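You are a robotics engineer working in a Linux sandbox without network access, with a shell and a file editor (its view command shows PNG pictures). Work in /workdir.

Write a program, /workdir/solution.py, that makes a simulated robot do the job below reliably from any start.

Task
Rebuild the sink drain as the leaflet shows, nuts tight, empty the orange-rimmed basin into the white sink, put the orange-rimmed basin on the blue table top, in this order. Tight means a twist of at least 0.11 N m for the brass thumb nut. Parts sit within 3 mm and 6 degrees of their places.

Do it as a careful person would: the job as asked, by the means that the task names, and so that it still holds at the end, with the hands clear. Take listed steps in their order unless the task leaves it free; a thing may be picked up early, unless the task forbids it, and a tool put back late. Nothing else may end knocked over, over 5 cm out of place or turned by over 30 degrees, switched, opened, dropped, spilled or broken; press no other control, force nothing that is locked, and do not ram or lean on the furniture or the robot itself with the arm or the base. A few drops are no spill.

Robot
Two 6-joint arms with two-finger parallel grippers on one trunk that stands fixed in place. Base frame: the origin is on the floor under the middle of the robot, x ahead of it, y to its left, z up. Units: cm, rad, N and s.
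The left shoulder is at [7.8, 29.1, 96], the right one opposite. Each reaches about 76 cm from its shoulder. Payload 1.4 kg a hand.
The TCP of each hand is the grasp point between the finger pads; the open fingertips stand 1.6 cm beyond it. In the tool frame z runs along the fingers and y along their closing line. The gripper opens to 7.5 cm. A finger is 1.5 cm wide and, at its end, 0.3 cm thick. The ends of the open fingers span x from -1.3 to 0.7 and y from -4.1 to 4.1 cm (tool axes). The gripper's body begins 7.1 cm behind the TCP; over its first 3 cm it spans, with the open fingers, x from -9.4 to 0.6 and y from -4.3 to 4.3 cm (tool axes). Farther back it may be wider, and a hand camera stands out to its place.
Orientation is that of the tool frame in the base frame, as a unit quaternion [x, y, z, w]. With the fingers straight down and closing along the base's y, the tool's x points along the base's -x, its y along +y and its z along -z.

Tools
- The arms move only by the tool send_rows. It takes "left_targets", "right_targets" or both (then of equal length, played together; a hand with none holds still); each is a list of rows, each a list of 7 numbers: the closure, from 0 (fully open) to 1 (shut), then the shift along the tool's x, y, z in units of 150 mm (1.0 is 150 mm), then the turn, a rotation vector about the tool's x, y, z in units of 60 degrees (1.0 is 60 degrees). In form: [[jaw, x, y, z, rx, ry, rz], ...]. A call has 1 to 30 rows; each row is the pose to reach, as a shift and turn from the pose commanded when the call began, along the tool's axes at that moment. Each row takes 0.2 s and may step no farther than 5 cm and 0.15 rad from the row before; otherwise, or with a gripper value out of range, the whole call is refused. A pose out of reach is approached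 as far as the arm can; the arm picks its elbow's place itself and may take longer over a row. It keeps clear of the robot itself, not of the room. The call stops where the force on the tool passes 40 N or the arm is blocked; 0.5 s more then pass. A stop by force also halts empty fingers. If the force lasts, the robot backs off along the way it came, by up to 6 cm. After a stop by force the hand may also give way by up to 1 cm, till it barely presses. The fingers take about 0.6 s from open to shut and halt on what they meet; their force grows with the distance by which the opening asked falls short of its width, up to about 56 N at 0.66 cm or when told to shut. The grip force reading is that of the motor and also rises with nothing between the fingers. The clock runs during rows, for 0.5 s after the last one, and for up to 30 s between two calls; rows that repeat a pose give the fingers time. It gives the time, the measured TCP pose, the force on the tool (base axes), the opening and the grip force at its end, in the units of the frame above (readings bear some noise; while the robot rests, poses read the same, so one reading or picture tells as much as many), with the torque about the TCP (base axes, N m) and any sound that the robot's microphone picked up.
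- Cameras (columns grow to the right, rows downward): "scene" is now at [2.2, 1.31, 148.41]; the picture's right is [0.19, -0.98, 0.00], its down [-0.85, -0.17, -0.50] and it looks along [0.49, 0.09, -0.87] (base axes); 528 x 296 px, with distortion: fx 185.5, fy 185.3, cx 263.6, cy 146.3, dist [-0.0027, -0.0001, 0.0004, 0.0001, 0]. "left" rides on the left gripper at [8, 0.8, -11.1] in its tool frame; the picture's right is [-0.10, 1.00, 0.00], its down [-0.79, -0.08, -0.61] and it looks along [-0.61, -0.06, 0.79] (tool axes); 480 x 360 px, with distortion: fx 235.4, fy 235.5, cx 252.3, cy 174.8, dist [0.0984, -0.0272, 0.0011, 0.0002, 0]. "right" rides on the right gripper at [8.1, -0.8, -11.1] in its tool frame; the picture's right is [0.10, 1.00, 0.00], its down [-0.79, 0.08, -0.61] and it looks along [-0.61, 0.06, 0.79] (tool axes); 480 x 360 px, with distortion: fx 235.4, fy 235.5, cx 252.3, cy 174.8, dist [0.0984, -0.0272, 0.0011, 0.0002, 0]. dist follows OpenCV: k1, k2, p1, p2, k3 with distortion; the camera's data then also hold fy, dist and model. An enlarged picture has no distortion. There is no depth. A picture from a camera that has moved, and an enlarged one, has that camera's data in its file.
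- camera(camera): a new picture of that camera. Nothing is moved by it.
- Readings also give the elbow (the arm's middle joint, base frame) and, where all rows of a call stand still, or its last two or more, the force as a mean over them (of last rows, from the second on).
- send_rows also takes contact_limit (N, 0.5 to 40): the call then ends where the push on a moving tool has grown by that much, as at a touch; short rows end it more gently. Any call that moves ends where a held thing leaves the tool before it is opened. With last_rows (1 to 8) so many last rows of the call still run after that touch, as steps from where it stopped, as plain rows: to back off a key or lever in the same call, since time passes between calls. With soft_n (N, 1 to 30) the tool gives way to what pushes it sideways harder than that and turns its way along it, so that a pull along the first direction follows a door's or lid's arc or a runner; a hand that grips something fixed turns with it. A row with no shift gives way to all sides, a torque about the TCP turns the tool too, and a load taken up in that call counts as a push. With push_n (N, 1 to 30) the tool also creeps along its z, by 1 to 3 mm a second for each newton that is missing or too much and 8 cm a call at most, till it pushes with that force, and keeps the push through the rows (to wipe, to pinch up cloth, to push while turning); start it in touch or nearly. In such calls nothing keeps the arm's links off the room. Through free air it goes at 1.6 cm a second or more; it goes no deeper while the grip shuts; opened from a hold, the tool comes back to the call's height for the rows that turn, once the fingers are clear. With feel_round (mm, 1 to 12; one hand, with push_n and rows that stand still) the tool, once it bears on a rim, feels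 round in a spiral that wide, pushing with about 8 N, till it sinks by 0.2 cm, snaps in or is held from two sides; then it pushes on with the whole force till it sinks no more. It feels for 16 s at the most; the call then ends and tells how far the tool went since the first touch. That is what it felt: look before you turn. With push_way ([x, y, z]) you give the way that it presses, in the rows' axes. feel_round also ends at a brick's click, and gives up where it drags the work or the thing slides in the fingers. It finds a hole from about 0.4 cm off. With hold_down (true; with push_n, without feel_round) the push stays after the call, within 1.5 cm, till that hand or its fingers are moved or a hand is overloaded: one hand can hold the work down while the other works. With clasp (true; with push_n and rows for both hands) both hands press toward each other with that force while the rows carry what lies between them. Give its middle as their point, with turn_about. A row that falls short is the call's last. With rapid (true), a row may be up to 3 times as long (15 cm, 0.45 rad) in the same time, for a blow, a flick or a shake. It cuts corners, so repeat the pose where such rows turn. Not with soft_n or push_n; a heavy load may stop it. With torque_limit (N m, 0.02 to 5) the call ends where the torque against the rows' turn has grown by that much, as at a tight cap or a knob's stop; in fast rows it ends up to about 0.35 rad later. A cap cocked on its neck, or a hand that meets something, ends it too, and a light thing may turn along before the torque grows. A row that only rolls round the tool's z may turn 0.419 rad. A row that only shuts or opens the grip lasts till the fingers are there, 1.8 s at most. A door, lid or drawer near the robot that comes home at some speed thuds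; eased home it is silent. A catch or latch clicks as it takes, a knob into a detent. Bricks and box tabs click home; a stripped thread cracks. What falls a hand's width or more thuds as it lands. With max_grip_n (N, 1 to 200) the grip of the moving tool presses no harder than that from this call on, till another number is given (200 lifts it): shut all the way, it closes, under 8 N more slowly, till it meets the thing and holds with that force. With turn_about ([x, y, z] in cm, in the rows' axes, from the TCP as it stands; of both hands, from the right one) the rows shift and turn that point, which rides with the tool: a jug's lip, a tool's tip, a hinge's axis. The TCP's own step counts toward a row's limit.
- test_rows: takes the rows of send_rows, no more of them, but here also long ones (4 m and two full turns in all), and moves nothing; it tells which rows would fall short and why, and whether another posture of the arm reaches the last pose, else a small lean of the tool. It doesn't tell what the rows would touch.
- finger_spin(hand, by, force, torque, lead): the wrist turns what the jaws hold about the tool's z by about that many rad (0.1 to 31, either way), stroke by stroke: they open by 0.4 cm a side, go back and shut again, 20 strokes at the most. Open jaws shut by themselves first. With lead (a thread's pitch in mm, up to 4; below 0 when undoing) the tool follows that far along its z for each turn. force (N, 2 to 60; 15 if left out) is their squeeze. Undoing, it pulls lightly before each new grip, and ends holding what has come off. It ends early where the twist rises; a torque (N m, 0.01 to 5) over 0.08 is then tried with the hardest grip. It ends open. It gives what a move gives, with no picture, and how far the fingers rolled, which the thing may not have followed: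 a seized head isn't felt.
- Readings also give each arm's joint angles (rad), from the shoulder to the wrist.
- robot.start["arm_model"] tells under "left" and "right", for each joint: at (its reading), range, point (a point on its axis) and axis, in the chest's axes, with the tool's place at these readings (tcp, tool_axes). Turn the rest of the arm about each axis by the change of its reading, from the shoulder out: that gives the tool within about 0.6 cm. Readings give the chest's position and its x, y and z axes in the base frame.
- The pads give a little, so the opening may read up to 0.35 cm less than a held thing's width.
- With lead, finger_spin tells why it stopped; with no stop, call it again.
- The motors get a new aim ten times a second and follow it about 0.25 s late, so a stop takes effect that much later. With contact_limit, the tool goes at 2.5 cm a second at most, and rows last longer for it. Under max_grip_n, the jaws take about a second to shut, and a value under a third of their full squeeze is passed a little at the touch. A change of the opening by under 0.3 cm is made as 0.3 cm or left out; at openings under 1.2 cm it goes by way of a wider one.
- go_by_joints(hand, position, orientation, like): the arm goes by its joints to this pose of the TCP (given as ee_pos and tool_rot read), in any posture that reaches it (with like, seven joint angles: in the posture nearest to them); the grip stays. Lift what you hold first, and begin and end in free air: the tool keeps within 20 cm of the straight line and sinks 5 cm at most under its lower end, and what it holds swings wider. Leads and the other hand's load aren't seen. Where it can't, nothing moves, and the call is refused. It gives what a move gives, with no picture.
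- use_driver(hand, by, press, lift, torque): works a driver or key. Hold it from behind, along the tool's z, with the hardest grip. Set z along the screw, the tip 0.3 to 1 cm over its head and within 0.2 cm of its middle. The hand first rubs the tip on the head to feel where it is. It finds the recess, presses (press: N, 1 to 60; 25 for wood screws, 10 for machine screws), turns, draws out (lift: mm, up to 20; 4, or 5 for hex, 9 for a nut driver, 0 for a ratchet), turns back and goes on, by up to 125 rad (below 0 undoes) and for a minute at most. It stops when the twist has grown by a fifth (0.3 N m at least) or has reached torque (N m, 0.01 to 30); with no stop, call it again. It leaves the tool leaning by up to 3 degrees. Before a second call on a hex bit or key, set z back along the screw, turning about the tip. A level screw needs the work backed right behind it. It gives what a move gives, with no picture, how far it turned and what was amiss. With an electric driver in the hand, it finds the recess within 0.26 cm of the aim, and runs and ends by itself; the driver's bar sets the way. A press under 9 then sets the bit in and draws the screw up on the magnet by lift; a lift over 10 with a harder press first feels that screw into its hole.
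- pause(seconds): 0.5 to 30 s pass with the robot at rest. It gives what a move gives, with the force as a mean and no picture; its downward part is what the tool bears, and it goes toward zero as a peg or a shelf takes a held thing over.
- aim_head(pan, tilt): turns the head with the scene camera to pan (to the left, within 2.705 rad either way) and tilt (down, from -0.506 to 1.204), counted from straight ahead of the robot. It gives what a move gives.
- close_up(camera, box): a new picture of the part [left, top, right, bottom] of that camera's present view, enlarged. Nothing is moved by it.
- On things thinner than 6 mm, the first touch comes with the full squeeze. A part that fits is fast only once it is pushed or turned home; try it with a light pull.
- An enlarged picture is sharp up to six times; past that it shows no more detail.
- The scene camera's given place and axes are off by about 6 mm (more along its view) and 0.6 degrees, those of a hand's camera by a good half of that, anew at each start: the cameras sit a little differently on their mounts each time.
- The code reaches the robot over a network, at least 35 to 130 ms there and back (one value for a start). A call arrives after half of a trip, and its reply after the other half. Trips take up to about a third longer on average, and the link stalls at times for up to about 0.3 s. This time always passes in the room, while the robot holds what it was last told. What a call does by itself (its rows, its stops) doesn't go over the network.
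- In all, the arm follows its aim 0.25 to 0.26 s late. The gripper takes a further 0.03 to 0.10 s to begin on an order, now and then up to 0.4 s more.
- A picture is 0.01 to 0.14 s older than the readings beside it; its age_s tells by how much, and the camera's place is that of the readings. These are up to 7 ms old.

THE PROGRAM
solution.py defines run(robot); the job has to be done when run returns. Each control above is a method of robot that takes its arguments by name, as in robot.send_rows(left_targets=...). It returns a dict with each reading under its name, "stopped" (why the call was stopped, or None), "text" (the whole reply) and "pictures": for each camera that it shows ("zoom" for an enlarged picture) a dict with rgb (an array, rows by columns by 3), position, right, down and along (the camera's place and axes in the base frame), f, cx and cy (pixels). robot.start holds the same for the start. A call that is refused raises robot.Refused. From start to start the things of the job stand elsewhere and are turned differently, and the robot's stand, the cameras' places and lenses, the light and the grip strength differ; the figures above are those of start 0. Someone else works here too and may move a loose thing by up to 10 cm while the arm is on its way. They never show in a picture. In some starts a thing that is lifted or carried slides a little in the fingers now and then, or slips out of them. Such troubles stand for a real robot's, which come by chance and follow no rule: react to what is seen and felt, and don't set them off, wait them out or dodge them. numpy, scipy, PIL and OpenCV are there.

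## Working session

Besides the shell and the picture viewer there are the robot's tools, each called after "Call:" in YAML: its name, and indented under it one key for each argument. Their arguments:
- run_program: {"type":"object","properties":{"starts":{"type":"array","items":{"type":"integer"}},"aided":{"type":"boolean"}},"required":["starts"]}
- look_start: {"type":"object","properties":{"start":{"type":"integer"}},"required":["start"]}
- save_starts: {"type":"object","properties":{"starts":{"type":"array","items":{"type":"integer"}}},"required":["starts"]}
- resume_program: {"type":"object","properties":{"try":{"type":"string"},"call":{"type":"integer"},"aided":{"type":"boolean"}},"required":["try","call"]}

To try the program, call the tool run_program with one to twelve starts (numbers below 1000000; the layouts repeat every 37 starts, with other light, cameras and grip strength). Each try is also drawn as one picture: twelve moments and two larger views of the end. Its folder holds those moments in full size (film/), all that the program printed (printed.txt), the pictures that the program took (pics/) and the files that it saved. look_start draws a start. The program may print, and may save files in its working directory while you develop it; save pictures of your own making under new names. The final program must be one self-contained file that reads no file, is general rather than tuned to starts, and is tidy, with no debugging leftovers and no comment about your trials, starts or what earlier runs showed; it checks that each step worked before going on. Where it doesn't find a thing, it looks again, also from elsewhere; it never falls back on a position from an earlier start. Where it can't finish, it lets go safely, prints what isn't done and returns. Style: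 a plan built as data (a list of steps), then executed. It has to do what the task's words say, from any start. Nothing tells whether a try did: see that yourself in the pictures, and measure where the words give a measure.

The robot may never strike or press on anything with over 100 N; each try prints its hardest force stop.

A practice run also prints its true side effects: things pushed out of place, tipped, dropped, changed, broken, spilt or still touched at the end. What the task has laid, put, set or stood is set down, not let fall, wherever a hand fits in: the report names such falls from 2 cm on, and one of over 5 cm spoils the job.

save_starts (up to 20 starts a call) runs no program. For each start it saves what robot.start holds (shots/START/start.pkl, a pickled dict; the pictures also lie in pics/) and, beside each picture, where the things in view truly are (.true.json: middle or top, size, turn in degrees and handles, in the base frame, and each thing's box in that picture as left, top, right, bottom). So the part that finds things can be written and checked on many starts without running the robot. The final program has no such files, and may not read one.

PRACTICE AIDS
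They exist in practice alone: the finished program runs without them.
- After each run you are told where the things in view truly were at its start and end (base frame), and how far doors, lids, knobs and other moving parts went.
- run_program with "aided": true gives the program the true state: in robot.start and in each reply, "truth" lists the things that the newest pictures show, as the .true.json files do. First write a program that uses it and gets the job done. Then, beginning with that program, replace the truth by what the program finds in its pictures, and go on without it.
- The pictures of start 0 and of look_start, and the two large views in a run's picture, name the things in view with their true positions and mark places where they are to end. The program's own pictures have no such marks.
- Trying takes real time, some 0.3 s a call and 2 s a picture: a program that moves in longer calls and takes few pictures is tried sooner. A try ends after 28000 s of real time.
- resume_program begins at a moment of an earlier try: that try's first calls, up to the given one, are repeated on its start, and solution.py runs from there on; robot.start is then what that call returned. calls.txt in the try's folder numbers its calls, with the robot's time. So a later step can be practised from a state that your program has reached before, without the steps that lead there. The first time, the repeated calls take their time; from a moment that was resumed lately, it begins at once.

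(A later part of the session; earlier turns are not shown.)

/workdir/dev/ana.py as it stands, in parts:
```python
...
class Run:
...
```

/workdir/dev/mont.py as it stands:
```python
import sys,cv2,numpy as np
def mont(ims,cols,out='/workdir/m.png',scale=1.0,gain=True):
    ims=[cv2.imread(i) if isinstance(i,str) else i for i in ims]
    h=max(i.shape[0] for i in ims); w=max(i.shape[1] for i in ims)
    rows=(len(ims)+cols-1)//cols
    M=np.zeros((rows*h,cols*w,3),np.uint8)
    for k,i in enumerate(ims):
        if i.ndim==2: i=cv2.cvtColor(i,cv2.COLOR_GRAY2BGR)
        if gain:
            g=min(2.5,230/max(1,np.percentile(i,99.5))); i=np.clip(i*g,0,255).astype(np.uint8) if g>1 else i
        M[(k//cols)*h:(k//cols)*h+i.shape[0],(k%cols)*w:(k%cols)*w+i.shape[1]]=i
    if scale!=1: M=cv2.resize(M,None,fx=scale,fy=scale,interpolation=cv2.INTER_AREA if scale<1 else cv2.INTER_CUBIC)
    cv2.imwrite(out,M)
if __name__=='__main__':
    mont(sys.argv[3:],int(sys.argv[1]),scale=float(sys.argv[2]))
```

```bash
cd /workdir/dev && python3 - <<'E'
from ana import *
R=Run('33.270')
print([t for t in R.calls[-1][2]['truth']] if 'truth' in R.calls[-1][2] else R.calls[-1][2].keys())
E
```

```text
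[{'name': 'teal trap cup', 'centre': [32.4, 35.2, 76.0], 'size': [4.4, 4.4, 4.0], 'yaw': -114.0, 'tilt': 0, 'foot_top_z': [74.0, 78.0]}, {'name': 'orange float ball', 'centre': [21.4, 16.0, 75.1], 'size': [2.2, 2.2, 2.2], 'yaw': 162.0, 'tilt': 0, 'foot_top_z': [74.0, 76.2]}, {'name': 'black seal ring', 'centre': [50.1, 42.0, 74.4], 'size': [5.6, 5.6, 0.8], 'yaw': -57.0, 'tilt': 0, 'foot_top_z': [74.0, 74.8]}, {'name': 'blue dip funnel', 'centre': [27.3, 15.7, 75.7], 'size': [5.6, 5.6, 3.4], 'yaw': 178.0, 'tilt': 0, 'foot_top_z': [74.0, 77.4]}, {'name': 'yellow hair sieve', 'centre': [43.0, 12.0, 74.7], 'size': [5.6, 5.6, 1.5], 'yaw': 175.0, 'tilt': 0, 'foot_top_z': [74.0, 75.5]}, {'name': 'cream drain grate', 'centre': [49.3, 21.6, 75.1], 'size': [9.4, 9.4, 2.2], 'yaw': -87.0, 'tilt': 0, 'foot_top_z': [74.0, 76.2]}, {'name': 'brass thumb nut', 'centre': [23.1, 32.2, 74.7], 'size': [1.7, 1.7, 1.4], 'yaw': 64.0, 'tilt': 0, 'foot_top_z': [74.0, 75.4]}, {'name': 'brass thumb nut', 'centre': [33.9, 19.5, 74.7], 'size': [1.7, 1.7, 1.4], 'yaw': -109.0, 'tilt': 0, 'foot_top_z': [74.0, 75.4]}, {'name': 'orange-rimmed basin', 'centre': [43.9, -1.9, 88.7], 'size': [32.0, 30.7, 11.6], 'yaw': -132.0, 'tilt': 92, 'foot_top_z': [66.3, 111.1], 'handles': [[55.0, 2.5, 77.5], [40.2, -13.6, 99.5]]}, {'name': 'blue table top', 'top': [52.9, -10.0, 74.0], 'size': [128.0, 70.0], 'yaw': -90.0}, {'name': 'grey ball rest', 'centre': [25.9, 23.0, 74.2], 'size': [2.8, 2.8, 0.5], 'yaw': -90.0, 'tilt': 0, 'foot_top_z': [74.0, 74.5]}]
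```

Call:
run_program:
  starts: [11,48,85,122,159,196,233,270]
  aided: true

```text
start 11: the program ran to its end; ended at 123 s after 91 calls; force stops 0; side effects: utility basin tipped; spilled 18 ml or g; utility basin is still touched; something was spilt; picture: runs/034_start11/film.png
truly, at the start (base frame, cm): teal trap cup middle [32.4, 35.2, 76.0], turned -114.0 degrees; orange float ball middle [21.4, 16.0, 75.1], turned 162.0 degrees; black seal ring middle [50.1, 42.0, 74.4], turned -57.0 degrees; blue dip funnel middle [27.3, 15.7, 75.7], turned 178.0 degrees; yellow hair sieve middle [43.0, 12.0, 74.7], turned 175.0 degrees; cream drain grate middle [49.3, 21.6, 75.1], turned -87.0 degrees; brass thumb nut middle [23.1, 32.2, 74.7], turned 64.0 degrees; brass thumb nut middle [33.9, 19.5, 74.7], turned -109.0 degrees; orange-rimmed basin middle [52.9, -44.6, 79.8], turned 176.0 degrees; blue table top top [52.9, -10.0, 74.0], turned -90.0 degrees; grey ball rest middle [25.9, 23.0, 74.2], turned -90.0 degrees
truly, at the end (base frame, cm): teal trap cup middle [32.4, 35.2, 76.0], turned -114.0 degrees; orange float ball middle [21.4, 16.0, 75.1], turned 162.0 degrees; black seal ring middle [50.1, 42.0, 74.4], turned -57.0 degrees; blue dip funnel middle [27.3, 15.7, 75.7], turned 178.0 degrees; yellow hair sieve middle [43.0, 12.0, 74.7], turned 175.0 degrees; cream drain grate middle [49.3, 21.6, 75.1], turned -87.0 degrees; brass thumb nut middle [23.1, 32.2, 74.7], turned 64.0 degrees; brass thumb nut middle [33.9, 19.5, 74.7], turned -109.0 degrees; orange-rimmed basin middle [37.3, -5.2, 85.8], turned -128.0 degrees; blue table top top [52.9, -10.0, 74.0], turned -90.0 degrees; grey ball rest middle [25.9, 23.0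, 74.2], turned -90.0 degrees
[35 64s p14] 0 0.04 (-1, -90, -45, -45) [ 0. -0.] [0.21, 0.23, 0.27, 0.44, np.float64(0.25)]
[91 122s p27] (array([-0.3,  0.2]), np.float64(77.5), 52) (array([-0.7,  0.9]), np.float64(75.9), 65) (array([-1.,  1.]), np.float64(73.1), 77)

start 48: the program ran to its end; ended at 120 s after 92 calls; force stops 0; side effects: utility basin tipped; spilled 19 ml or g; utility basin is still touched; something was spilt; picture: runs/034_start48/film.png
truly, at the start (base frame, cm): teal trap cup middle [32.4, 35.2, 76.0], turned -114.0 degrees; orange float ball middle [21.4, 16.0, 75.1], turned 162.0 degrees; black seal ring middle [50.1, 42.0, 74.4], turned -57.0 degrees; blue dip funnel middle [27.3, 15.7, 75.7], turned 178.0 degrees; yellow hair sieve middle [43.0, 12.0, 74.7], turned 175.0 degrees; cream drain grate middle [49.3, 21.6, 75.1], turned -87.0 degrees; brass thumb nut middle [23.1, 32.2, 74.7], turned 64.0 degrees; brass thumb nut middle [33.9, 19.5, 74.7], turned -109.0 degrees; orange-rimmed basin middle [52.9, -44.6, 79.8], turned 176.0 degrees; blue table top top [52.9, -10.0, 74.0], turned -90.0 degrees; grey ball rest middle [25.9, 23.0, 74.2], turned -90.0 degrees
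truly, at the end (base frame, cm): teal trap cup middle [32.4, 35.2, 76.0], turned -114.0 degrees; orange float ball middle [21.4, 16.0, 75.1], turned 162.0 degrees; black seal ring middle [50.1, 42.0, 74.4], turned -57.0 degrees; blue dip funnel middle [27.3, 15.7, 75.7], turned 178.0 degrees; yellow hair sieve middle [43.0, 12.0, 74.7], turned 175.0 degrees; cream drain grate middle [49.3, 21.6, 75.1], turned -87.0 degrees; brass thumb nut middle [23.1, 32.2, 74.7], turned 64.0 degrees; brass thumb nut middle [33.9, 19.5, 74.7], turned -109.0 degrees; orange-rimmed basin middle [37.8, -5.3, 86.4], turned -131.0 degrees; blue table top top [52.9, -10.0, 74.0], turned -90.0 degrees; grey ball rest middle [25.9, 23.0, 74.2], turned -90.0 degrees
[35 63s p14] 1.50 0.04 (-1, -90, -45, -45) [-1.06  1.06] [0.16, np.float64(0.15), np.float64(0.2), 0.35, np.float64(0.25)]
[92 120s p27] (array([-0.8,  0.6]), np.float64(79.0), 54) (array([-0.6,  0.9]), np.float64(77.2), 66) (array([-1. ,  1.4]), np.float64(74.1), 79)

start 85: the program ran to its end; ended at 122 s after 92 calls; force stops 0; side effects: utility basin tipped; spilled 21 ml or g; utility basin is still touched; something was spilt; picture: runs/034_start85/film.png
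truly, at the start (base frame, cm): teal trap cup middle [32.4, 35.2, 76.0], turned -114.0 degrees; orange float ball middle [21.4, 16.0, 75.1], turned 162.0 degrees; black seal ring middle [50.1, 42.0, 74.4], turned -57.0 degrees; blue dip funnel middle [27.3, 15.7, 75.7], turned 178.0 degrees; yellow hair sieve middle [43.0, 12.0, 74.7], turned 175.0 degrees; cream drain grate middle [49.3, 21.6, 75.1], turned -87.0 degrees; brass thumb nut middle [23.1, 32.2, 74.7], turned 64.0 degrees; brass thumb nut middle [33.9, 19.5, 74.7], turned -109.0 degrees; orange-rimmed basin middle [52.9, -44.6, 79.8], turned 176.0 degrees; blue table top top [52.9, -10.0, 74.0], turned -90.0 degrees; grey ball rest middle [25.9, 23.0, 74.2], turned -90.0 degrees
truly, at the end (base frame, cm): teal trap cup middle [32.4, 35.2, 76.0], turned -114.0 degrees; orange float ball middle [21.4, 16.0, 75.1], turned 162.0 degrees; black seal ring middle [50.1, 42.0, 74.4], turned -57.0 degrees; blue dip funnel middle [27.3, 15.7, 75.7], turned 178.0 degrees; yellow hair sieve middle [43.0, 12.0, 74.7], turned 175.0 degrees; cream drain grate middle [49.3, 21.6, 75.1], turned -87.0 degrees; brass thumb nut middle [23.1, 32.2, 74.7], turned 64.0 degrees; brass thumb nut middle [33.9, 19.5, 74.7], turned -109.0 degrees; orange-rimmed basin middle [36.7, -4.1, 86.3], turned -130.0 degrees; blue table top top [52.9, -10.0, 74.0], turned -90.0 degrees; grey ball rest middle [25.9, 23.0, 74.2], turned -90.0 degrees
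[35 63s p14] 3 0.04 (-1, -90, -45, -45) [-2.12  2.12] [np.float64(0.07), np.float64(0.04), np.float64(0.11), np.float64(0.26), np.float64(0.25)]
[92 122s p27] (array([-1.9,  1.7]), np.float64(78.8), 55) (array([-1.8,  2.3]), np.float64(77.8), 66) (array([-2. ,  2.3]), np.float64(74.8), 79)

start 122: the program ran to its end; ended at 92 s after 54 calls; force stops 0; side effects: utility basin is still touched; picture: runs/034_start122/film.png
truly, at the start (base frame, cm): teal trap cup middle [32.4, 35.2, 76.0], turned -114.0 degrees; orange float ball middle [21.4, 16.0, 75.1], turned 162.0 degrees; black seal ring middle [50.1, 42.0, 74.4], turned -57.0 degrees; blue dip funnel middle [27.3, 15.7, 75.7], turned 178.0 degrees; yellow hair sieve middle [43.0, 12.0, 74.7], turned 175.0 degrees; cream drain grate middle [49.3, 21.6, 75.1], turned -87.0 degrees; brass thumb nut middle [23.1, 32.2, 74.7], turned 64.0 degrees; brass thumb nut middle [33.9, 19.5, 74.7], turned -109.0 degrees; orange-rimmed basin middle [52.9, -44.6, 79.8], turned 176.0 degrees; blue table top top [52.9, -10.0, 74.0], turned -90.0 degrees; grey ball rest middle [25.9, 23.0, 74.2], turned -90.0 degrees
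truly, at the end (base frame, cm): teal trap cup middle [32.4, 35.2, 76.0], turned -114.0 degrees; orange float ball middle [21.4, 16.0, 75.1], turned 162.0 degrees; black seal ring middle [50.1, 42.0, 74.4], turned -57.0 degrees; blue dip funnel middle [27.3, 15.7, 75.7], turned 178.0 degrees; yellow hair sieve middle [43.0, 12.0, 74.7], turned 175.0 degrees; cream drain grate middle [49.3, 21.6, 75.1], turned -87.0 degrees; brass thumb nut middle [23.1, 32.2, 74.7], turned 64.0 degrees; brass thumb nut middle [33.9, 19.5, 74.7], turned -109.0 degrees; orange-rimmed basin middle [30.1, 4.7, 88.9], turned 179.0 degrees; blue table top top [52.9, -10.0, 74.0], turned -90.0 degrees; grey ball rest middle [25.9, 23.0, 74.2], turned -90.0 degrees
[35 64s p14] 4.50 0.04 (-1, -90, -45, -45) [-3.18  3.18] [np.float64(-0.01), np.float64(-0.04), np.float64(0.07), np.float64(0.21), np.float64(0.3)]
[54 92s p14] Traceback (most recent call last):
  File "solution.py", line 2056, in run
    carry(hand, between(lifted, tilted(site, pour, lip, 0.0)))
    ~~~~~^^^^^^^^^^^^^^^^^^^^^^^^^^^^^^^^^^^^^^^^^^^^^^^^^^^^^
  File "solution.py", line 1784, in carry
    raise Trouble("the arm was stopped with the basin")
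<run_path>.Trouble: the arm was stopped with the basin

start 159: the program ran to its end; ended at 145 s after 117 calls; force stops 0; side effects: utility basin tipped; spilled 220 ml or g; utility basin is still touched; something was spilt; picture: runs/034_start159/film.png
truly, at the start (base frame, cm): teal trap cup middle [32.4, 35.2, 76.0], turned -114.0 degrees; orange float ball middle [21.4, 16.0, 75.1], turned 162.0 degrees; black seal ring middle [50.1, 42.0, 74.4], turned -57.0 degrees; blue dip funnel middle [27.3, 15.8, 75.7], turned 178.0 degrees; yellow hair sieve middle [43.0, 12.1, 74.7], turned 175.0 degrees; cream drain grate middle [49.3, 21.6, 75.1], turned -87.0 degrees; brass thumb nut middle [23.1, 32.2, 74.7], turned 64.0 degrees; brass thumb nut middle [33.9, 19.5, 74.7], turned -109.0 degrees; orange-rimmed basin middle [52.9, -44.6, 79.8], turned 176.0 degrees; blue table top top [52.9, -10.0, 74.0], turned -90.0 degrees; grey ball rest middle [25.9, 23.0, 74.2], turned -90.0 degrees
truly, at the end (base frame, cm): teal trap cup middle [32.4, 35.2, 76.0], turned -114.0 degrees; orange float ball middle [21.4, 16.0, 75.1], turned 162.0 degrees; black seal ring middle [50.1, 42.0, 74.4], turned -57.0 degrees; blue dip funnel middle [27.3, 15.8, 75.7], turned 178.0 degrees; yellow hair sieve middle [43.0, 12.1, 74.7], turned 175.0 degrees; cream drain grate middle [49.3, 21.6, 75.1], turned -87.0 degrees; brass thumb nut middle [23.1, 32.2, 74.7], turned 64.0 degrees; brass thumb nut middle [33.9, 19.5, 74.7], turned -109.0 degrees; orange-rimmed basin middle [37.6, -5.4, 86.1], turned -131.0 degrees; blue table top top [52.9, -10.0, 74.0], turned -90.0 degrees; grey ball rest middle [25.9, 23.0, 74.2], turned -90.0 degrees
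[35 64s p14] 1.50 0.01 (-1, -90, -45, -45) [-1.06  1.06] [0.17, np.float64(0.16), np.float64(0.2), 0.36, np.float64(0.25)]
[117 145s p27] (array([-1.1,  0.7]), np.float64(79.2), 53) (array([-1.,  1.]), np.float64(76.8), 65) (array([-1.3,  1.3]), np.float64(74.2), 78)

start 196: the program ran to its end; ended at 111 s after 82 calls; force stops 0; side effects: utility basin tipped; spilled 4 ml or g; utility basin is still touched; picture: runs/034_start196/film.png
truly, at the start (base frame, cm): teal trap cup middle [32.4, 35.2, 76.0], turned -114.0 degrees; orange float ball middle [21.4, 16.0, 75.1], turned 162.0 degrees; black seal ring middle [50.1, 42.0, 74.4], turned -57.0 degrees; blue dip funnel middle [27.3, 15.8, 75.7], turned 178.0 degrees; yellow hair sieve middle [43.0, 12.1, 74.7], turned 175.0 degrees; cream drain grate middle [49.3, 21.6, 75.1], turned -87.0 degrees; brass thumb nut middle [23.1, 32.2, 74.7], turned 64.0 degrees; brass thumb nut middle [33.9, 19.5, 74.7], turned -109.0 degrees; orange-rimmed basin middle [52.9, -44.6, 79.8], turned 176.0 degrees; blue table top top [52.9, -10.0, 74.0], turned -90.0 degrees; grey ball rest middle [25.9, 23.0, 74.2], turned -90.0 degrees
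truly, at the end (base frame, cm): teal trap cup middle [32.4, 35.2, 76.0], turned -114.0 degrees; orange float ball middle [21.4, 16.0, 75.1], turned 162.0 degrees; black seal ring middle [50.1, 42.0, 74.4], turned -57.0 degrees; blue dip funnel middle [27.3, 15.8, 75.7], turned 178.0 degrees; yellow hair sieve middle [43.0, 12.1, 74.7], turned 175.0 degrees; cream drain grate middle [49.3, 21.6, 75.1], turned -87.0 degrees; brass thumb nut middle [23.1, 32.2, 74.7], turned 64.0 degrees; brass thumb nut middle [33.9, 19.5, 74.7], turned -109.0 degrees; orange-rimmed basin middle [36.7, -4.5, 86.4], turned -130.0 degrees; blue table top top [52.9, -10.0, 74.0], turned -90.0 degrees; grey ball rest middle [25.9, 23.0, 74.2], turned -90.0 degrees
[35 63s p14] 3 0.10 (-1, -90, -45, -45) [-2.12  2.12] [np.float64(0.02), np.float64(-0.01), np.float64(0.06), np.float64(0.24), np.float64(0.25)]
[82 111s p29] (array([-1.1,  1.4]), np.float64(79.4), 54) (array([-1.1,  1.7]), np.float64(78.4), 66) (array([-1.4,  2.1]), np.float64(75.9), 78)

start 233: the program ran to its end; ended at 124 s after 91 calls; force stops 0; side effects: utility basin tipped; spilled 15 ml or g; utility basin is still touched; something was spilt; picture: runs/034_start233/film.png
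truly, at the start (base frame, cm): teal trap cup middle [32.4, 35.2, 76.0], turned -114.0 degrees; orange float ball middle [21.4, 16.0, 75.1], turned 162.0 degrees; black seal ring middle [50.1, 42.0, 74.4], turned -57.0 degrees; blue dip funnel middle [27.3, 15.7, 75.7], turned 178.0 degrees; yellow hair sieve middle [43.0, 12.0, 74.7], turned 175.0 degrees; cream drain grate middle [49.3, 21.6, 75.1], turned -87.0 degrees; brass thumb nut middle [23.1, 32.2, 74.7], turned 64.0 degrees; brass thumb nut middle [33.9, 19.5, 74.7], turned -109.0 degrees; orange-rimmed basin middle [52.9, -44.6, 79.8], turned 176.0 degrees; blue table top top [52.9, -10.0, 74.0], turned -90.0 degrees; grey ball rest middle [25.9, 23.0, 74.2], turned -90.0 degrees
truly, at the end (base frame, cm): teal trap cup middle [32.4, 35.2, 76.0], turned -114.0 degrees; orange float ball middle [21.4, 16.0, 75.1], turned 162.0 degrees; black seal ring middle [50.1, 42.0, 74.4], turned -57.0 degrees; blue dip funnel middle [27.3, 15.7, 75.7], turned 178.0 degrees; yellow hair sieve middle [43.0, 12.0, 74.7], turned 175.0 degrees; cream drain grate middle [49.3, 21.6, 75.1], turned -87.0 degrees; brass thumb nut middle [23.1, 32.2, 74.7], turned 64.0 degrees; brass thumb nut middle [33.9, 19.5, 74.7], turned -109.0 degrees; orange-rimmed basin middle [39.8, -7.8, 86.3], turned -132.0 degrees; blue table top top [52.9, -10.0, 74.0], turned -90.0 degrees; grey ball rest middle [25.9, 23.0, 74.2], turned -90.0 degrees
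[35 65s p14] -1.50 0.04 (-1, -90, -45, -45) [ 1.06 -1.06] [0.22, 0.25, 0.3, 0.41, np.float64(0.26)]
[91 124s p27] (array([ 1.4, -1.4]), np.float64(78.1), 54) (array([ 1.4, -1.2]), np.float64(75.7), 66) (array([ 1.4, -1.3]), np.float64(72.8), 78)

start 270: the program ran to its end; ended at 233 s after 86 calls; force stops 0; side effects: utility basin tipped; spilled 138 ml or g; utility basin is still touched; something was spilt; picture: runs/034_start270/film.png
truly, at the start (base frame, cm): teal trap cup middle [32.4, 35.2, 76.0], turned -114.0 degrees; orange float ball middle [21.4, 16.0, 75.1], turned 162.0 degrees; black seal ring middle [50.1, 42.0, 74.4], turned -57.0 degrees; blue dip funnel middle [27.3, 15.7, 75.7], turned 178.0 degrees; yellow hair sieve middle [43.0, 12.0, 74.7], turned 175.0 degrees; cream drain grate middle [49.3, 21.6, 75.1], turned -87.0 degrees; brass thumb nut middle [23.1, 32.2, 74.7], turned 64.0 degrees; brass thumb nut middle [33.9, 19.5, 74.7], turned -109.0 degrees; orange-rimmed basin middle [52.9, -44.6, 79.8], turned 176.0 degrees; blue table top top [52.9, -10.0, 74.0], turned -90.0 degrees; grey ball rest middle [25.9, 23.0, 74.2], turned -90.0 degrees
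truly, at the end (base frame, cm): teal trap cup middle [32.4, 35.2, 76.0], turned -114.0 degrees; orange float ball middle [21.4, 16.0, 75.1], turned 162.0 degrees; black seal ring middle [50.1, 42.0, 74.4], turned -57.0 degrees; blue dip funnel middle [27.3, 15.7, 75.7], turned 178.0 degrees; yellow hair sieve middle [43.0, 12.0, 74.7], turned 175.0 degrees; cream drain grate middle [49.3, 21.6, 75.1], turned -87.0 degrees; brass thumb nut middle [23.1, 32.2, 74.7], turned 64.0 degrees; brass thumb nut middle [33.9, 19.5, 74.7], turned -109.0 degrees; orange-rimmed basin middle [44.2, -2.0, 88.7], turned -133.0 degrees; blue table top top [52.9, -10.0, 74.0], turned -90.0 degrees; grey ball rest middle [25.9, 23.0, 74.2], turned -90.0 degrees
[35 63s p14] None 0.10 (-1, -90, -45, -45) (5, 5) [0.26, 0.27, 0.3, 0.43, 0.27]
[86 233s p29] (array([6. , 3.9]), np.float64(80.3), 55) (array([6.3, 4.6]), np.float64(79.3), 66) (array([6.1, 4.6]), np.float64(76.5), 78)
```

```bash
cd /workdir
grep -v "fit#" runs/031_start18/lines.txt | sed -n '/===== empty/,$p' | cut -c1-260 | sed -n '4,8p;20,36p'; grep -v "fit#" runs/034_start122/lines.txt | tail -14 | cut -c1-260
```

```text
[419 912s p80] < find_basin  = [ 39.4 -33.8  74. ]  basin[ 39.5 -34.   79.8] y-17.0 t0
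[422 918s p81] < basin_in  p81 = [ 40.01 -34.16  74.22]  basin[ 39.5 -34.   79.8] y-17.0 t0
[422 918s p81] < plan_pour  R [ 40.01 -34.16  74.22] -0.30 = (-1.94 (-1 -90 -30 -30) (5 5))  basin[ 39.5 -34.   79.8] y-17.0 t0
[424 924s p81] creep r tip [ 34.11 -49.53  87.83] miss [-0.01  0.16  0.03] F [-0.  1.  1.] gap 4.99  basin[ 39.5 -34.   79.8] y-17.0 t0
[425 924s p82] < sight_rim R P[ 40.01 -34.16  74.22] t0.00 0.50 0.01 = P[ 39.72 -34.    74.24] t0.01  basin[ 39.5 -34.   79.8] y-17.0 t0
[436 939s p82] bear True miss [0.09 0.43 0.24] 0.025 sag [-0.   -0.02 -0.02  0.05 -0.14  0.04] F [ 0. -1. -6.] gap 1.89 held [ 39.5  -34.62  78.29] ax[0.4 1.4] basin[ 39.2 -35.   83.2] y-16.0 t3
[437 940s p82] bear True miss [ 0.22 -0.05  0.17] 0.014 sag [-0.   -0.03 -0.02  0.05 -0.15  0.04] F [ 0. -0. -6.] gap 1.89 held [ 39.37 -33.94  80.01] ax[ 0.8 -0.1] basin[ 39.1 -34.5  84.9] y-16.0 t2
[438 940s p83] sight_basin_held sup 0.77 seen 1.00 at [ 38.92 -34.47  80.24] ax[-0.2  1.9]  held [ 39.37 -33.94  80.01] ax[ 0.8 -0.1] basin[ 39.1 -34.5  84.9] y-16.0 t2
[439 942s p83] bear True miss [ 0.03 -0.21 -0.27] 0.011 sag [-0.   -0.02 -0.02  0.04 -0.14  0.04] F [ 0. -0. -6.] gap 1.89 held [ 39.32 -29.07  80.63] ax[-0.2 -0.6] basin[ 38.9 -29.7  85.7] y-17.0 t1
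[440 944s p83] bear True miss [ 0.61 -0.42 -0.04] 0.034 sag [-0.   -0.02 -0.02  0.01 -0.14  0.04] F [ 0. -0. -6.] gap 1.89 held [ 38.08 -24.16  80.31] ax[ 1.6 -1.1] basin[ 37.9 -24.8  85.3] y-18.0 t1
[441 946s p83] bear True miss [ 0.61 -0.52  0.23] 0.039 sag [-0.   -0.02 -0.02 -0.01 -0.13  0.03] F [ 0. -0. -7.] gap 1.89 held [ 37.69 -19.39  80.08] ax[ 1.7 -1.5] basin[ 37.5 -20.1  85.1] y-19.0 t1
[442 948s p83] bear True miss [ 1.01 -0.4   0.29] 0.054 sag [-0.   -0.02 -0.02 -0.05 -0.13  0.04] F [ 0. -0. -7.] gap 1.89 held [ 36.65 -14.89  79.83] ax[ 2.8 -1.2] basin[ 36.6 -15.5  84.9] y-19.0 t3
[443 950s p83] bear True miss [ 1.12 -0.37  0.57] 0.055 sag [-0.01 -0.03 -0.03 -0.08 -0.11  0.03] F [ 0. -1. -6.] gap 1.89 held [ 36.09 -10.3   79.49] ax[ 2.9 -1. ] basin[ 36.  -10.8  84.5] y-20.0 t3
[444 951s p83] bear True miss [ 1.12 -0.08  0.54] 0.053 sag [-0.   -0.03 -0.03 -0.11 -0.09  0.04] F [ 0. -0. -6.] gap 1.89 held [35.61 -6.01 79.36] ax[ 2.8 -0.3] basin[35.4 -6.5 84.4] y-20.0 t3
[445 953s p83] bear True miss [1.21 0.11 0.85] 0.058 sag [-0.   -0.03 -0.04 -0.14 -0.06  0.04] F [-0. -1. -6.] gap 1.89 held [35.07 -1.62 78.93] ax[ 3.2 -0. ] basin[34.9 -2.  83.9] y-21.0 t4
[446 955s p83] bear True miss [ 0.79 -0.    0.49] 0.041 sag [-0.   -0.03 -0.04 -0.16 -0.04  0.04] F [-1. -1. -5.] gap 1.89 held [35.27  3.09 79.33] ax[2.  0.2] basin[35.   2.7 84.3] y-21.0 t3
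[447 957s p83]   >> send_rows stopped in row 6 (right hand): the arm was blocked; the commanded pose is now the measured one
[447 957s p83] bear False miss [2.46 3.09 3.41] 0.193 sag [-0.   -0.03 -0.04 -0.16 -0.04  0.04] F [ 1.  0. -3.] gap 1.91 held [32.39  3.08 74.4 ] ax[6.7 8.6] basin[32.6  3.6 79.4] y-22.0 t12
[448 960s p83]   >> send_rows stopped in row 7 (right hand): the arm was blocked; the commanded pose is now the measured one
[448 960s p83] bear False miss [2.55 2.45 2.93] 0.157 sag [-0.   -0.03 -0.04 -0.16 -0.04  0.04] F [-2. -2. -8.] gap 1.91 held [32.24  4.29 75.35] ax[5.7 6.6] basin[32.1  4.6 80.2] y-21.0 t11
[448 960s p83] TROUBLE the arm was stopped with the basin basin[32.1  4.6 80.2] y-21.0 t11
[448 960s p83] FAILED empty the basin into the sink the arm was stopped with the basin
[52 89s p14] bear True miss [ 0.48 -0.79  0.19] 0.041 sag [-0.01 -0.04 -0.04 -0.15  0.03  0.04] F [-1. -1. -7.] gap 1.98 held [29.43 -0.56 79.79] ax[ 1.5 -1.5] basin[30.3 -0.8 84.8] y-180.0 t2
[53 90s p14]   >> send_rows right hand out of reach, approached as far as the arm can: row 4 (row 4: joint 6 at its end (1 is at the shoulder); short by 0.7 cm and 0.0 rad)
[53 90s p14] bear False miss [-0.22 -0.22 -0.19] 0.045 sag [-0.01 -0.04 -0.04 -0.15  0.03  0.04] F [-0.  2. -6.] gap 1.98 held [28.05  3.19 80.2 ] ax[ 1.7 -1.8] basin[28.8  3.  85.1] y-180.0 t2
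[54 92s p14]   >> send_rows right hand out of reach, approached as far as the arm can: row 2 (row 2: joint 6 at its end (1 is at the shoulder); short by 3.0 cm and 0.122 rad)
[54 92s p14] bear False miss [-1.34 -1.7  -2.46] 0.144 sag [-0.01 -0.04 -0.04 -0.15  0.03  0.04] F [ 0.  0. -6.] gap 1.98 held [29.88  5.35 84.07] ax[-2. -8.] basin[30.1  4.7 88.9] y179.0 t6
[54 92s p14] TROUBLE the arm was stopped with the basin basin[30.1  4.7 88.9] y179.0 t6
[54 92s p14] Traceback (most recent call last):
  File "solution.py", line 2056, in run
    carry(hand, between(lifted, tilted(site, pour, lip, 0.0)))
    ~~~~~^^^^^^^^^^^^^^^^^^^^^^^^^^^^^^^^^^^^^^^^^^^^^^^^^^^^^
  File "solution.py", line 1784, in carry
    raise Trouble("the arm was stopped with the basin")
<run_path>.Trouble: the arm was stopped with the basin
```

```bash
cd /workdir && grep -v "fit#" runs/031_start16/lines.txt | sed -n '/===== put in the float/,$p' | grep -v "^\[[0-9 a-z]*\] creep" | cut -c1-220 | head -60
```

```text
[85 146s p28] ===== put in the float ball
[88 154s p29] survey grate[56.8 22.7] sieve[43.3 38.4] funnel[52.1 11.8] ring[43.2 17.1] ball[66.3 14.5] nut[31.7  7.6] nut[58.5 32.6] ball[65.7 15.1 75.1] y166.0 t0
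[88 154s p29] > take  ball 4 [ 52.12 -11.15  67.  ]
[88 154s p29] < best_hand  ball P[66.28 14.55 74.  ] t0.00 [ 52.12 -11.15  67.  ] = (L (0.29 -0.25 0.60))  ball[65.7 15.1 75.1] y166.0 t0
[91 165s p30] < sight_part L ball P[66.28 14.55 74.  ] t0.00 1.00 = P[65.96 14.21 73.68] t0.00  ball[65.7 15.1 75.1] y166.0 t0
[95 169s p31] < sight_part L ball P[65.96 14.21 73.68] t0.00 0.30 = P[65.9  14.09 73.77] t0.00  ball[65.7 15.1 75.1] y166.0 t0
[99 174s p31] set_gap l 1.60 -> 2.05 31N ball[65.7 15.1 75.1] y167.0 t0
[101 175s p32] sight_held False p32 moved [0. 0. 0.] held [65.45 14.18 74.13] ax[ 0.9 -0.2] yaw 0.2 ball[65.2 15.2 75.5] y167.0 t1
[101 175s p32] < take = L  ball[65.2 15.2 75.5] y167.0 t1
[101 175s p32] > lower_in  L [0. 0. 0.] -0.33 -4.00
[105 182s p33] sight_held True p33 moved [-0.07 -0.02 -0.11] held [ 52.49 -10.79  69.44] ax[0.3 0.1] yaw -18.8 ball[52.2 -9.4 70.4] y162.0 t1
[105 182s p33] < sight_drain  L p33 [ 52.12 -11.15  67.  ] = [ 52.01 -11.23  66.98]  ball[52.2 -9.4 70.4] y162.0 t1
[108 184s p34] sight_held True p34 moved [ 0.02  0.01 -0.05] held [ 52.13 -11.07  68.27] ax[0.3 0. ] yaw -18.9 ball[51.9 -9.7 69.2] y162.0 t1
[108 184s p34] < sight_drain  L p34 [ 52.01 -11.23  66.98] = [ 52.02 -11.25  67.  ]  ball[51.9 -9.7 69.2] y162.0 t1
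[116 192s p34] < lower_in = [ 52.02 -11.25  67.  ]  ball[ 51.8 -10.1  64.1] y162.0 t0
[116 192s p34] > let_go  L 78.00
[117 194s p34] set_gap l 2.45 -> 2.45 0N ball[52.1 -9.6 60.8] y-168.0 t34
[118 195s p34] set_gap l 1.20 -> 1.24 0N ball[52.1 -9.6 60.8] y-168.0 t34
[119 199s p34] < let_go = None  ball[52.1 -9.6 60.8] y-168.0 t34
[120 199s p35] < sight_drain  L p35 [ 52.12 -11.15  67.  ] = [ 52.15 -11.09  67.09]  
[120 199s p35] < is_seated  L ball [0. 0. 0.] = False  
[120 199s p35] TROUBLE the ball is not seated 
[120 199s p35] > let_go  L 80.00
[121 200s p35] < let_go = None  
[121 200s p35] > let_go  R 96.40
[121 200s p35] < let_go = None  
[124 208s p36] survey grate[56.8 22.7] sieve[43.3 38.4] funnel[52.1 11.8] ring[43.2 17.1] nut[31.7  7.6] nut[58.5 32.6] ball[52.1 -9.6 60.8] y-168.0 t34
[139 243s p41] TROUBLE the ball was not found ball[52.1 -9.6 60.8] y-168.0 t34
[139 243s p41] > let_go  L 83.36
[140 247s p41] < let_go = None  ball[52.1 -9.6 60.8] y-168.0 t34
[140 247s p41] > let_go  R 96.40
[140 247s p41] < let_go = None  ball[52.1 -9.6 60.8] y-168.0 t34
[142 253s p42] survey grate[56.8 22.7] sieve[43.3 38.4] funnel[52.1 11.8] ring[43.2 17.1] nut[31.7  7.6] nut[58.5 32.6] ball[52.1 -9.6 60.8] y-168.0 t34
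[157 289s p47] TROUBLE the ball was not found ball[52.1 -9.6 60.8] y-168.0 t34
[157 289s p47] > let_go  L 83.36
[158 292s p47] < let_go = None  ball[52.1 -9.6 60.8] y-168.0 t34
[158 292s p47] > let_go  R 96.40
[158 292s p47] < let_go = None  ball[52.1 -9.6 60.8] y-168.0 t34
[160 298s p48] survey grate[56.8 22.7] sieve[43.3 38.4] funnel[52.1 11.8] ring[43.2 17.1] nut[31.7  7.6] nut[58.5 32.6] ball[52.1 -9.6 60.8] y-168.0 t34
[175 334s p53] TROUBLE the ball was not found ball[52.1 -9.6 60.8] y-168.0 t34
[175 334s p53] > let_go  L 83.36
[176 337s p53] < let_go = None  ball[52.1 -9.6 60.8] y-168.0 t34
[176 337s p53] > let_go  R 96.40
[176 337s p53] < let_go = None  ball[52.1 -9.6 60.8] y-168.0 t34
[178 343s p54] survey grate[56.8 22.7] sieve[43.3 38.4] funnel[52.1 11.8] ring[43.2 17.1] nut[31.7  7.6] nut[58.5 32.6] ball[52.1 -9.6 60.8] y-168.0 t34
[193 379s p59] TROUBLE the ball was not found ball[52.1 -9.6 60.8] y-168.0 t34
[193 379s p59] > let_go  L 83.36
[194 383s p59] < let_go = None  ball[52.1 -9.6 60.8] y-168.0 t34
[194 383s p59] > let_go  R 96.40
[194 383s p59] < let_go = None  ball[52.1 -9.6 60.8] y-168.0 t34
[196 389s p60] survey grate[56.8 22.7] sieve[43.3 38.4] funnel[52.1 11.8] ring[43.2 17.1] nut[31.7  7.6] nut[58.5 32.6] ball[52.1 -9.6 60.8] y-168.0 t34
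[211 425s p65] TROUBLE the ball was not found ball[52.1 -9.6 60.8] y-168.0 t34
[211 425s p65] > let_go  L 83.36
[212 428s p65] < let_go = None  ball[52.1 -9.6 60.8] y-168.0 t34
[212 428s p65] > let_go  R 96.40
[212 428s p65] < let_go = None  ball[52.1 -9.6 60.8] y-168.0 t34
[214 434s p66] survey grate[56.8 22.7] sieve[43.3 38.4] funnel[52.1 11.8] ring[43.2 17.1] nut[31.7  7.6] nut[58.5 32.6] ball[52.1 -9.6 60.8] y-168.0 t34
[229 471s p71] TROUBLE the ball was not found ball[52.1 -9.6 60.8] y-168.0 t34
[229 471s p71] > let_go  L 83.36
[230 474s p71] < let_go = None  ball[52.1 -9.6 60.8] y-168.0 t34
```

```bash
cd /workdir && for r in 028_start0 030_start18 030_start5 031_start3 031_start18 031_start5 031_start16; do echo == $r; grep -v "fit#" runs/$r/lines.txt | sed -n '/===== put in the trap/,/===== put in the seal/p' | grep -E "< lower_in|< is_seated|set_gap . 2.45 -> 2.4|< let_go" | cut -c1-170| head -8; done
```

```text
== 028_start0
[76 137s p25] < lower_in = [46.69 -4.38 67.  ]  cup[46.9 -5.  62.6] y80.0 t2
[78 142s p25] < let_go = None  cup[46.9 -5.  61.3] y83.0 t0
[79 142s p26] < is_seated  L cup [0. 0. 0.] = True  cup[46.9 -5.  61.3] y83.0 t0
[110 184s p33] < lower_in = [46.58 -4.37 66.96]  ball[46.8 -5.  63.5] y-132.0 t1
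[111 185s p33] set_gap l 2.45 -> 2.44 0N ball[47.  -5.2 60.8] y-132.0 t1
[113 190s p33] < let_go = None  ball[47.  -5.2 60.8] y-132.0 t1
[114 190s p34] < is_seated  L ball [0. 0. 0.] = True  ball[47.  -5.2 60.8] y-132.0 t1
== 030_start18
[74 130s p23] < lower_in = [42.5   4.74 66.96]  cup[41.9  4.9 61.7] y141.0 t2
[76 134s p23] < let_go = None  cup[41.9  4.9 61.3] y141.0 t0
[77 134s p24] < is_seated  L cup [0. 0. 0.] = True  cup[41.9  4.9 61.3] y141.0 t0
[107 176s p30] < lower_in = [42.45  4.77 66.97]  ball[41.9  4.9 63.5] y61.0 t6
[108 177s p30] set_gap l 2.45 -> 2.44 0N ball[41.9  4.9 60.8] y60.0 t6
[110 182s p30] < let_go = None  ball[41.9  4.9 60.8] y60.0 t6
[111 182s p31] < is_seated  L ball [0. 0. 0.] = True  ball[41.9  4.9 60.8] y60.0 t6
== 030_start5
[74 132s p23] < lower_in = [46.18 -9.58 67.  ]  cup[ 46.9 -10.   61.7] y159.0 t2
[76 136s p23] < let_go = None  cup[ 46.9 -10.1  61.3] y156.0 t0
[77 136s p24] < is_seated  R cup [0. 0. 0.] = True  cup[ 46.9 -10.1  61.3] y156.0 t0
[108 184s p30] < lower_in = [46.11 -9.51 67.02]  ball[ 46.8 -10.2  63.5] y107.0 t2
[111 191s p30] < let_go = None  ball[ 46.9 -10.   60.8] y116.0 t17
[112 191s p31] < is_seated  R ball [0. 0. 0.] = True  ball[ 46.9 -10.   60.8] y116.0 t17
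== 031_start3
[74 127s p23] < lower_in = [46.87  5.62 66.99]  cup[46.8  4.9 61.9] y148.0 t2
[76 131s p23] < let_go = None  cup[47.   4.9 61.3] y152.0 t0
[77 131s p24] < is_seated  L cup [0. 0. 0.] = True  cup[47.   4.9 61.3] y152.0 t0
[106 170s p30] < lower_in = [46.83  5.58 66.99]  ball[46.9  4.8 63.7] y-140.0 t12
[107 171s p30] set_gap l 2.45 -> 2.44 0N ball[47.   4.8 60.8] y-140.0 t12
[109 176s p30] < let_go = None  ball[47.   4.8 60.8] y-140.0 t12
[110 176s p31] < is_seated  L ball [0. 0. 0.] = True  ball[47.   4.8 60.8] y-140.0 t12
== 031_start18
[74 129s p23] < lower_in = [42.51  4.8  66.98]  cup[41.9  4.9 61.7] y142.0 t2
[76 133s p23] < let_go = None  cup[41.9  5.  61.3] y148.0 t0
[77 133s p24] < is_seated  L cup [0. 0. 0.] = True  cup[41.9  5.  61.3] y148.0 t0
[106 174s p30] < lower_in = [42.46  4.79 67.02]  ball[41.9  4.9 63.5] y61.0 t7
[107 175s p30] set_gap l 2.45 -> 2.44 0N ball[42.   4.7 60.8] y60.0 t15
[109 180s p30] < let_go = None  ball[42.   4.6 60.8] y60.0 t15
[110 180s p31] < is_seated  L ball [0. 0. 0.] = True  ball[42.   4.6 60.8] y60.0 t15
== 031_start5
[74 134s p23] < lower_in = [46.2  -9.58 66.98]  cup[ 46.9 -10.   61.8] y160.0 t2
[76 138s p23] < let_go = None  cup[ 46.9 -10.   61.3] y154.0 t0
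[77 138s p24] < is_seated  R cup [0. 0. 0.] = True  cup[ 46.9 -10.   61.3] y154.0 t0
[107 181s p30] < lower_in = [46.17 -9.57 67.01]  ball[ 46.8 -10.1  63.6] y108.0 t2
[108 182s p30] set_gap r 2.45 -> 2.42 0N ball[ 47.  -10.1  60.8] y108.0 t4
[110 187s p30] < let_go = None  ball[ 47.  -10.1  60.8] y108.0 t4
[111 187s p31] < is_seated  R ball [0. 0. 0.] = True  ball[ 47.  -10.1  60.8] y108.0 t4
== 031_start16
[82 142s p27] < lower_in = [ 52.02 -11.26  66.96]  cup[ 51.8 -10.   62.6] y30.0 t3
[84 146s p27] < let_go = None  cup[ 51.9 -10.1  61.3] y29.0 t0
[85 146s p28] < is_seated  L cup [0. 0. 0.] = True  cup[ 51.9 -10.1  61.3] y29.0 t0
[116 192s p34] < lower_in = [ 52.02 -11.25  67.  ]  ball[ 51.8 -10.1  64.1] y162.0 t0
[117 194s p34] set_gap l 2.45 -> 2.45 0N ball[52.1 -9.6 60.8] y-168.0 t34
[119 199s p34] < let_go = None  ball[52.1 -9.6 60.8] y-168.0 t34
[120 199s p35] < is_seated  L ball [0. 0. 0.] = False  
[121 200s p35] < let_go = None  
```

```bash
cd /workdir && grep -v "fit#" runs/031_start5/lines.txt | sed -n '/===== put in the hair/,$p' | cut -c1-220 | head -64
```

```text
[184 295s p48] ===== put in the hair sieve
[187 303s p49] survey grate[53.1 32.6] sieve[42.6 15.5] nut[44.2 43.9] nut[61.5 19.4] sieve[43.3 15.4 74.7] y40.0 t0
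[187 303s p49] > take  sieve 1 [46.16 -9.57 67.  ]
[187 303s p49] < best_hand  sieve P[42.62 15.52 74.  ] t0.00 [46.16 -9.57 67.  ] = (L (0.08 -0.38 0.45))  sieve[43.3 15.4 74.7] y40.0 t0
[189 310s p50] < sight_part L sieve P[42.62 15.52 74.  ] t0.00 1.00 = P[42.33 16.07 74.03] t0.01  sieve[43.3 15.4 74.7] y40.0 t0
[190 312s p50] creep l tip [42.89 16.56 78.04] miss [-0.15 -0.01 -0.32] F [-1.  0. -0.] gap 0.55  sieve[43.3 15.4 74.7] y40.0 t0
[191 313s p50] creep l tip [42.84 16.38 77.11] miss [-0.19 -0.06 -0.18] F [0. 1. 1.] gap 0.55  sieve[43.3 15.4 74.7] y40.0 t0
[192 314s p50] creep l tip [42.55 16.09 76.43] miss [ 0.03  0.04 -0.1 ] F [1. 0. 1.] gap 0.55  sieve[43.3 15.4 74.7] y40.0 t0
[193 314s p51] < sight_part L sieve P[42.33 16.07 74.03] t0.01 0.30 = P[42.35 16.01 74.03] t0.01  sieve[43.3 15.4 74.7] y40.0 t0
[194 315s p51] creep l tip [42.59 16.05 75.88] miss [-0.05 -0.12 -0.05] F [-2.  1. -0.] gap 0.55  sieve[43.3 15.4 74.7] y40.0 t0
[195 316s p51] creep l tip [42.52 15.88 74.75] miss [0.02 0.06 0.03] F [-0.  1.  1.] gap 0.55  sieve[43.3 15.4 74.7] y40.0 t0
[196 321s p51] set_gap l 2.80 -> 2.40 0N sieve[43.2 15.3 74.8] y44.0 t2
[198 322s p52] sight_held True p52 moved [ 0.11 -0.    0.08] held [41.86 16.1  74.91] ax[-1.  -0.6] yaw -0.2 sieve[42.7 15.6 75.7] y44.0 t1
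[198 322s p52] < take = L  sieve[42.7 15.6 75.7] y44.0 t1
[198 322s p52] > lower_in  L [0. 0. 0.] -0.78 -2.25
[200 328s p52] creep l tip [46.98 -9.15 70.87] miss [-0.08 -0.08 -0.28] F [-5.  4.  1.] gap 2.42 held [46.76 -8.95 70.03] ax[-0.1  0.1] sieve[47.5 -9.3 70.6] y21.0 t1
[201 329s p52] creep l tip [46.82 -9.35 70.25] miss [-0.05 -0.03 -0.26] F [-0.  0. -0.] gap 2.42 held [46.6  -9.15 69.41] ax[-0.1  0.2] sieve[47.3 -9.5 69.9] y21.0 t1
[202 329s p53] sight_held True p53 moved [0.   0.   0.03] held [46.61 -9.15 69.39] ax[-0.5  0.4] yaw -23.1 sieve[47.3 -9.5 69.9] y21.0 t1
[202 329s p53] < sight_drain  L p53 [46.16 -9.57 67.  ] = [46.1  -9.68 67.03]  sieve[47.3 -9.5 69.9] y21.0 t1
[203 330s p53] creep l tip [46.71 -9.57 69.54] miss [-0.15 -0.05  0.  ] F [-3.  2.  0.] gap 2.42 held [46.5  -9.37 68.67] ax[-0.3  0.3] sieve[47.2 -9.7 69.2] y21.0 t1
[204 331s p53] creep l tip [46.47 -9.75 69.21] miss [-0.03  0.01 -0.07] F [-0.  0.  0.] gap 2.42 held [46.26 -9.56 68.34] ax[-0.3  0.4] sieve[46.9 -9.9 68.9] y21.0 t1
[205 331s p54] sight_held True p54 moved [-0.01  0.    0.01] held [46.27 -9.57 68.34] ax[-0.5  0.6] yaw -23.4 sieve[46.9 -9.9 68.9] y21.0 t1
[205 331s p54] < sight_drain  L p54 [46.1  -9.68 67.03] = [46.09 -9.65 67.04]  sieve[46.9 -9.9 68.9] y21.0 t1
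[206 332s p54] creep l tip [46.3  -9.85 68.71] miss [0.  0.  0.1] F [-2.  1. -0.] gap 2.42 held [46.09 -9.66 67.85] ax[0.1 0.1] sieve[ 46.8 -10.   68.4] y21.0 t0
[207 333s p54] creep l tip [46.32 -9.86 68.46] miss [-0.02  0.02 -0.16] F [-1.  0.  1.] gap 2.42 held [46.11 -9.67 67.6 ] ax[0.  0.3] sieve[ 46.8 -10.   68.1] y21.0 t0
[208 334s p54] creep l tip [46.23 -9.92 67.99] miss [ 0.07  0.08 -0.18] F [ 3. -3. -2.] gap 2.42 held [46.02 -9.73 67.12] ax[0.  0.3] sieve[ 46.7 -10.   67.6] y21.0 t0
[209 335s p54] creep l tip [46.23 -9.83 67.4 ] miss [ 0.07 -0.02 -0.09] F [-1.  1.  1.] gap 2.42 held [46.03 -9.63 66.54] ax[0.1 0.1] sieve[ 46.7 -10.   67.1] y21.0 t0
[210 336s p54] creep l tip [46.25 -9.82 66.34] miss [ 0.05 -0.02 -0.03] F [-1.  0.  1.] gap 2.42 held [46.05 -9.63 65.48] ax[0.2 0.1] sieve[ 46.7 -10.   66.1] y21.0 t0
[211 337s p54] creep l tip [46.39 -9.92 65.85] miss [-0.09  0.08 -0.2 ] F [-2.  2.  1.] gap 2.42 held [46.18 -9.73 64.99] ax[0.  0.3] sieve[ 46.8 -10.1  65.6] y21.0 t0
[211 337s p54] < lower_in = [46.09 -9.65 67.04]  sieve[ 46.8 -10.1  65.6] y21.0 t0
[211 337s p54] > let_go  L 73.00
[212 339s p54] set_gap l 0.60 -> 0.67 0N sieve[ 46.8 -10.1  65.5] y21.0 t0
[213 341s p54] < let_go = None  sieve[ 46.8 -10.1  65.5] y21.0 t0
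[214 341s p55] < sight_drain  L p55 [46.16 -9.57 67.  ] = [46.12 -9.64 67.08]  sieve[ 46.8 -10.1  65.5] y21.0 t0
[214 341s p55] < is_seated  L sieve [0. 0. 0.] = False  sieve[ 46.8 -10.1  65.5] y21.0 t0
[214 341s p55] TROUBLE the sieve is not seated sieve[ 46.8 -10.1  65.5] y21.0 t0
[214 341s p55] > let_go  L 75.00
[215 342s p55] < let_go = None  sieve[ 46.8 -10.1  65.5] y21.0 t0
[215 342s p55] > let_go  R 96.40
[215 342s p55] < let_go = None  sieve[ 46.8 -10.1  65.5] y21.0 t0
[218 350s p56] survey grate[53.1 32.6] nut[44.2 43.9] nut[61.5 19.4] sieve[ 46.8 -10.1  65.5] y21.0 t0
[224 363s p58] > take  sieve 3 [46.16 -9.57 67.  ]
[224 363s p58] < best_hand  sieve P[42.94 -4.38 67.  ] t0.00 [46.16 -9.57 67.  ] = (R (0.31 0.61 0.30))  sieve[ 46.8 -10.1  65.5] y21.0 t0
[228 381s p59] < sight_part R sieve P[42.94 -4.38 67.  ] t0.00 1.00 = None  sieve[ 46.8 -10.1  65.5] y21.0 t0
[228 381s p59] TROUBLE the sieve is not where it was seen sieve[ 46.8 -10.1  65.5] y21.0 t0
[228 381s p59] > let_go  L 96.40
[228 381s p59] < let_go = None  sieve[ 46.8 -10.1  65.5] y21.0 t0
[228 381s p59] > let_go  R 73.70
[229 382s p59] < let_go = None  sieve[ 46.8 -10.1  65.5] y21.0 t0
[231 388s p60] survey grate[53.1 32.6] nut[44.2 43.9] nut[61.5 19.4] sieve[ 46.8 -10.1  65.5] y21.0 t0
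[237 402s p62] > take  sieve 3 [46.16 -9.57 67.  ]
[237 402s p62] < best_hand  sieve P[42.96 -4.37 67.  ] t0.00 [46.16 -9.57 67.  ] = (R (0.31 0.61 0.30))  sieve[ 46.8 -10.1  65.5] y21.0 t0
[241 420s p63] < sight_part R sieve P[42.96 -4.37 67.  ] t0.00 1.00 = None  sieve[ 46.8 -10.1  65.5] y21.0 t0
[241 420s p63] TROUBLE the sieve is not where it was seen sieve[ 46.8 -10.1  65.5] y21.0 t0
[241 420s p63] > let_go  L 96.40
[241 420s p63] < let_go = None  sieve[ 46.8 -10.1  65.5] y21.0 t0
[241 420s p63] > let_go  R 73.70
[242 421s p63] < let_go = None  sieve[ 46.8 -10.1  65.5] y21.0 t0
[244 428s p64] survey grate[53.1 32.6] nut[44.2 43.9] nut[61.5 19.4] sieve[ 46.8 -10.1  65.5] y21.0 t0
[250 441s p66] > take  sieve 3 [46.16 -9.57 67.  ]
[250 441s p66] < best_hand  sieve P[42.93 -4.38 67.  ] t0.00 [46.16 -9.57 67.  ] = (R (0.30 0.61 0.30))  sieve[ 46.8 -10.1  65.5] y21.0 t0
[254 458s p67] < sight_part R sieve P[42.93 -4.38 67.  ] t0.00 1.00 = None  sieve[ 46.8 -10.1  65.5] y21.0 t0
[254 458s p67] TROUBLE the sieve is not where it was seen sieve[ 46.8 -10.1  65.5] y21.0 t0
[254 458s p67] > let_go  L 96.40
```

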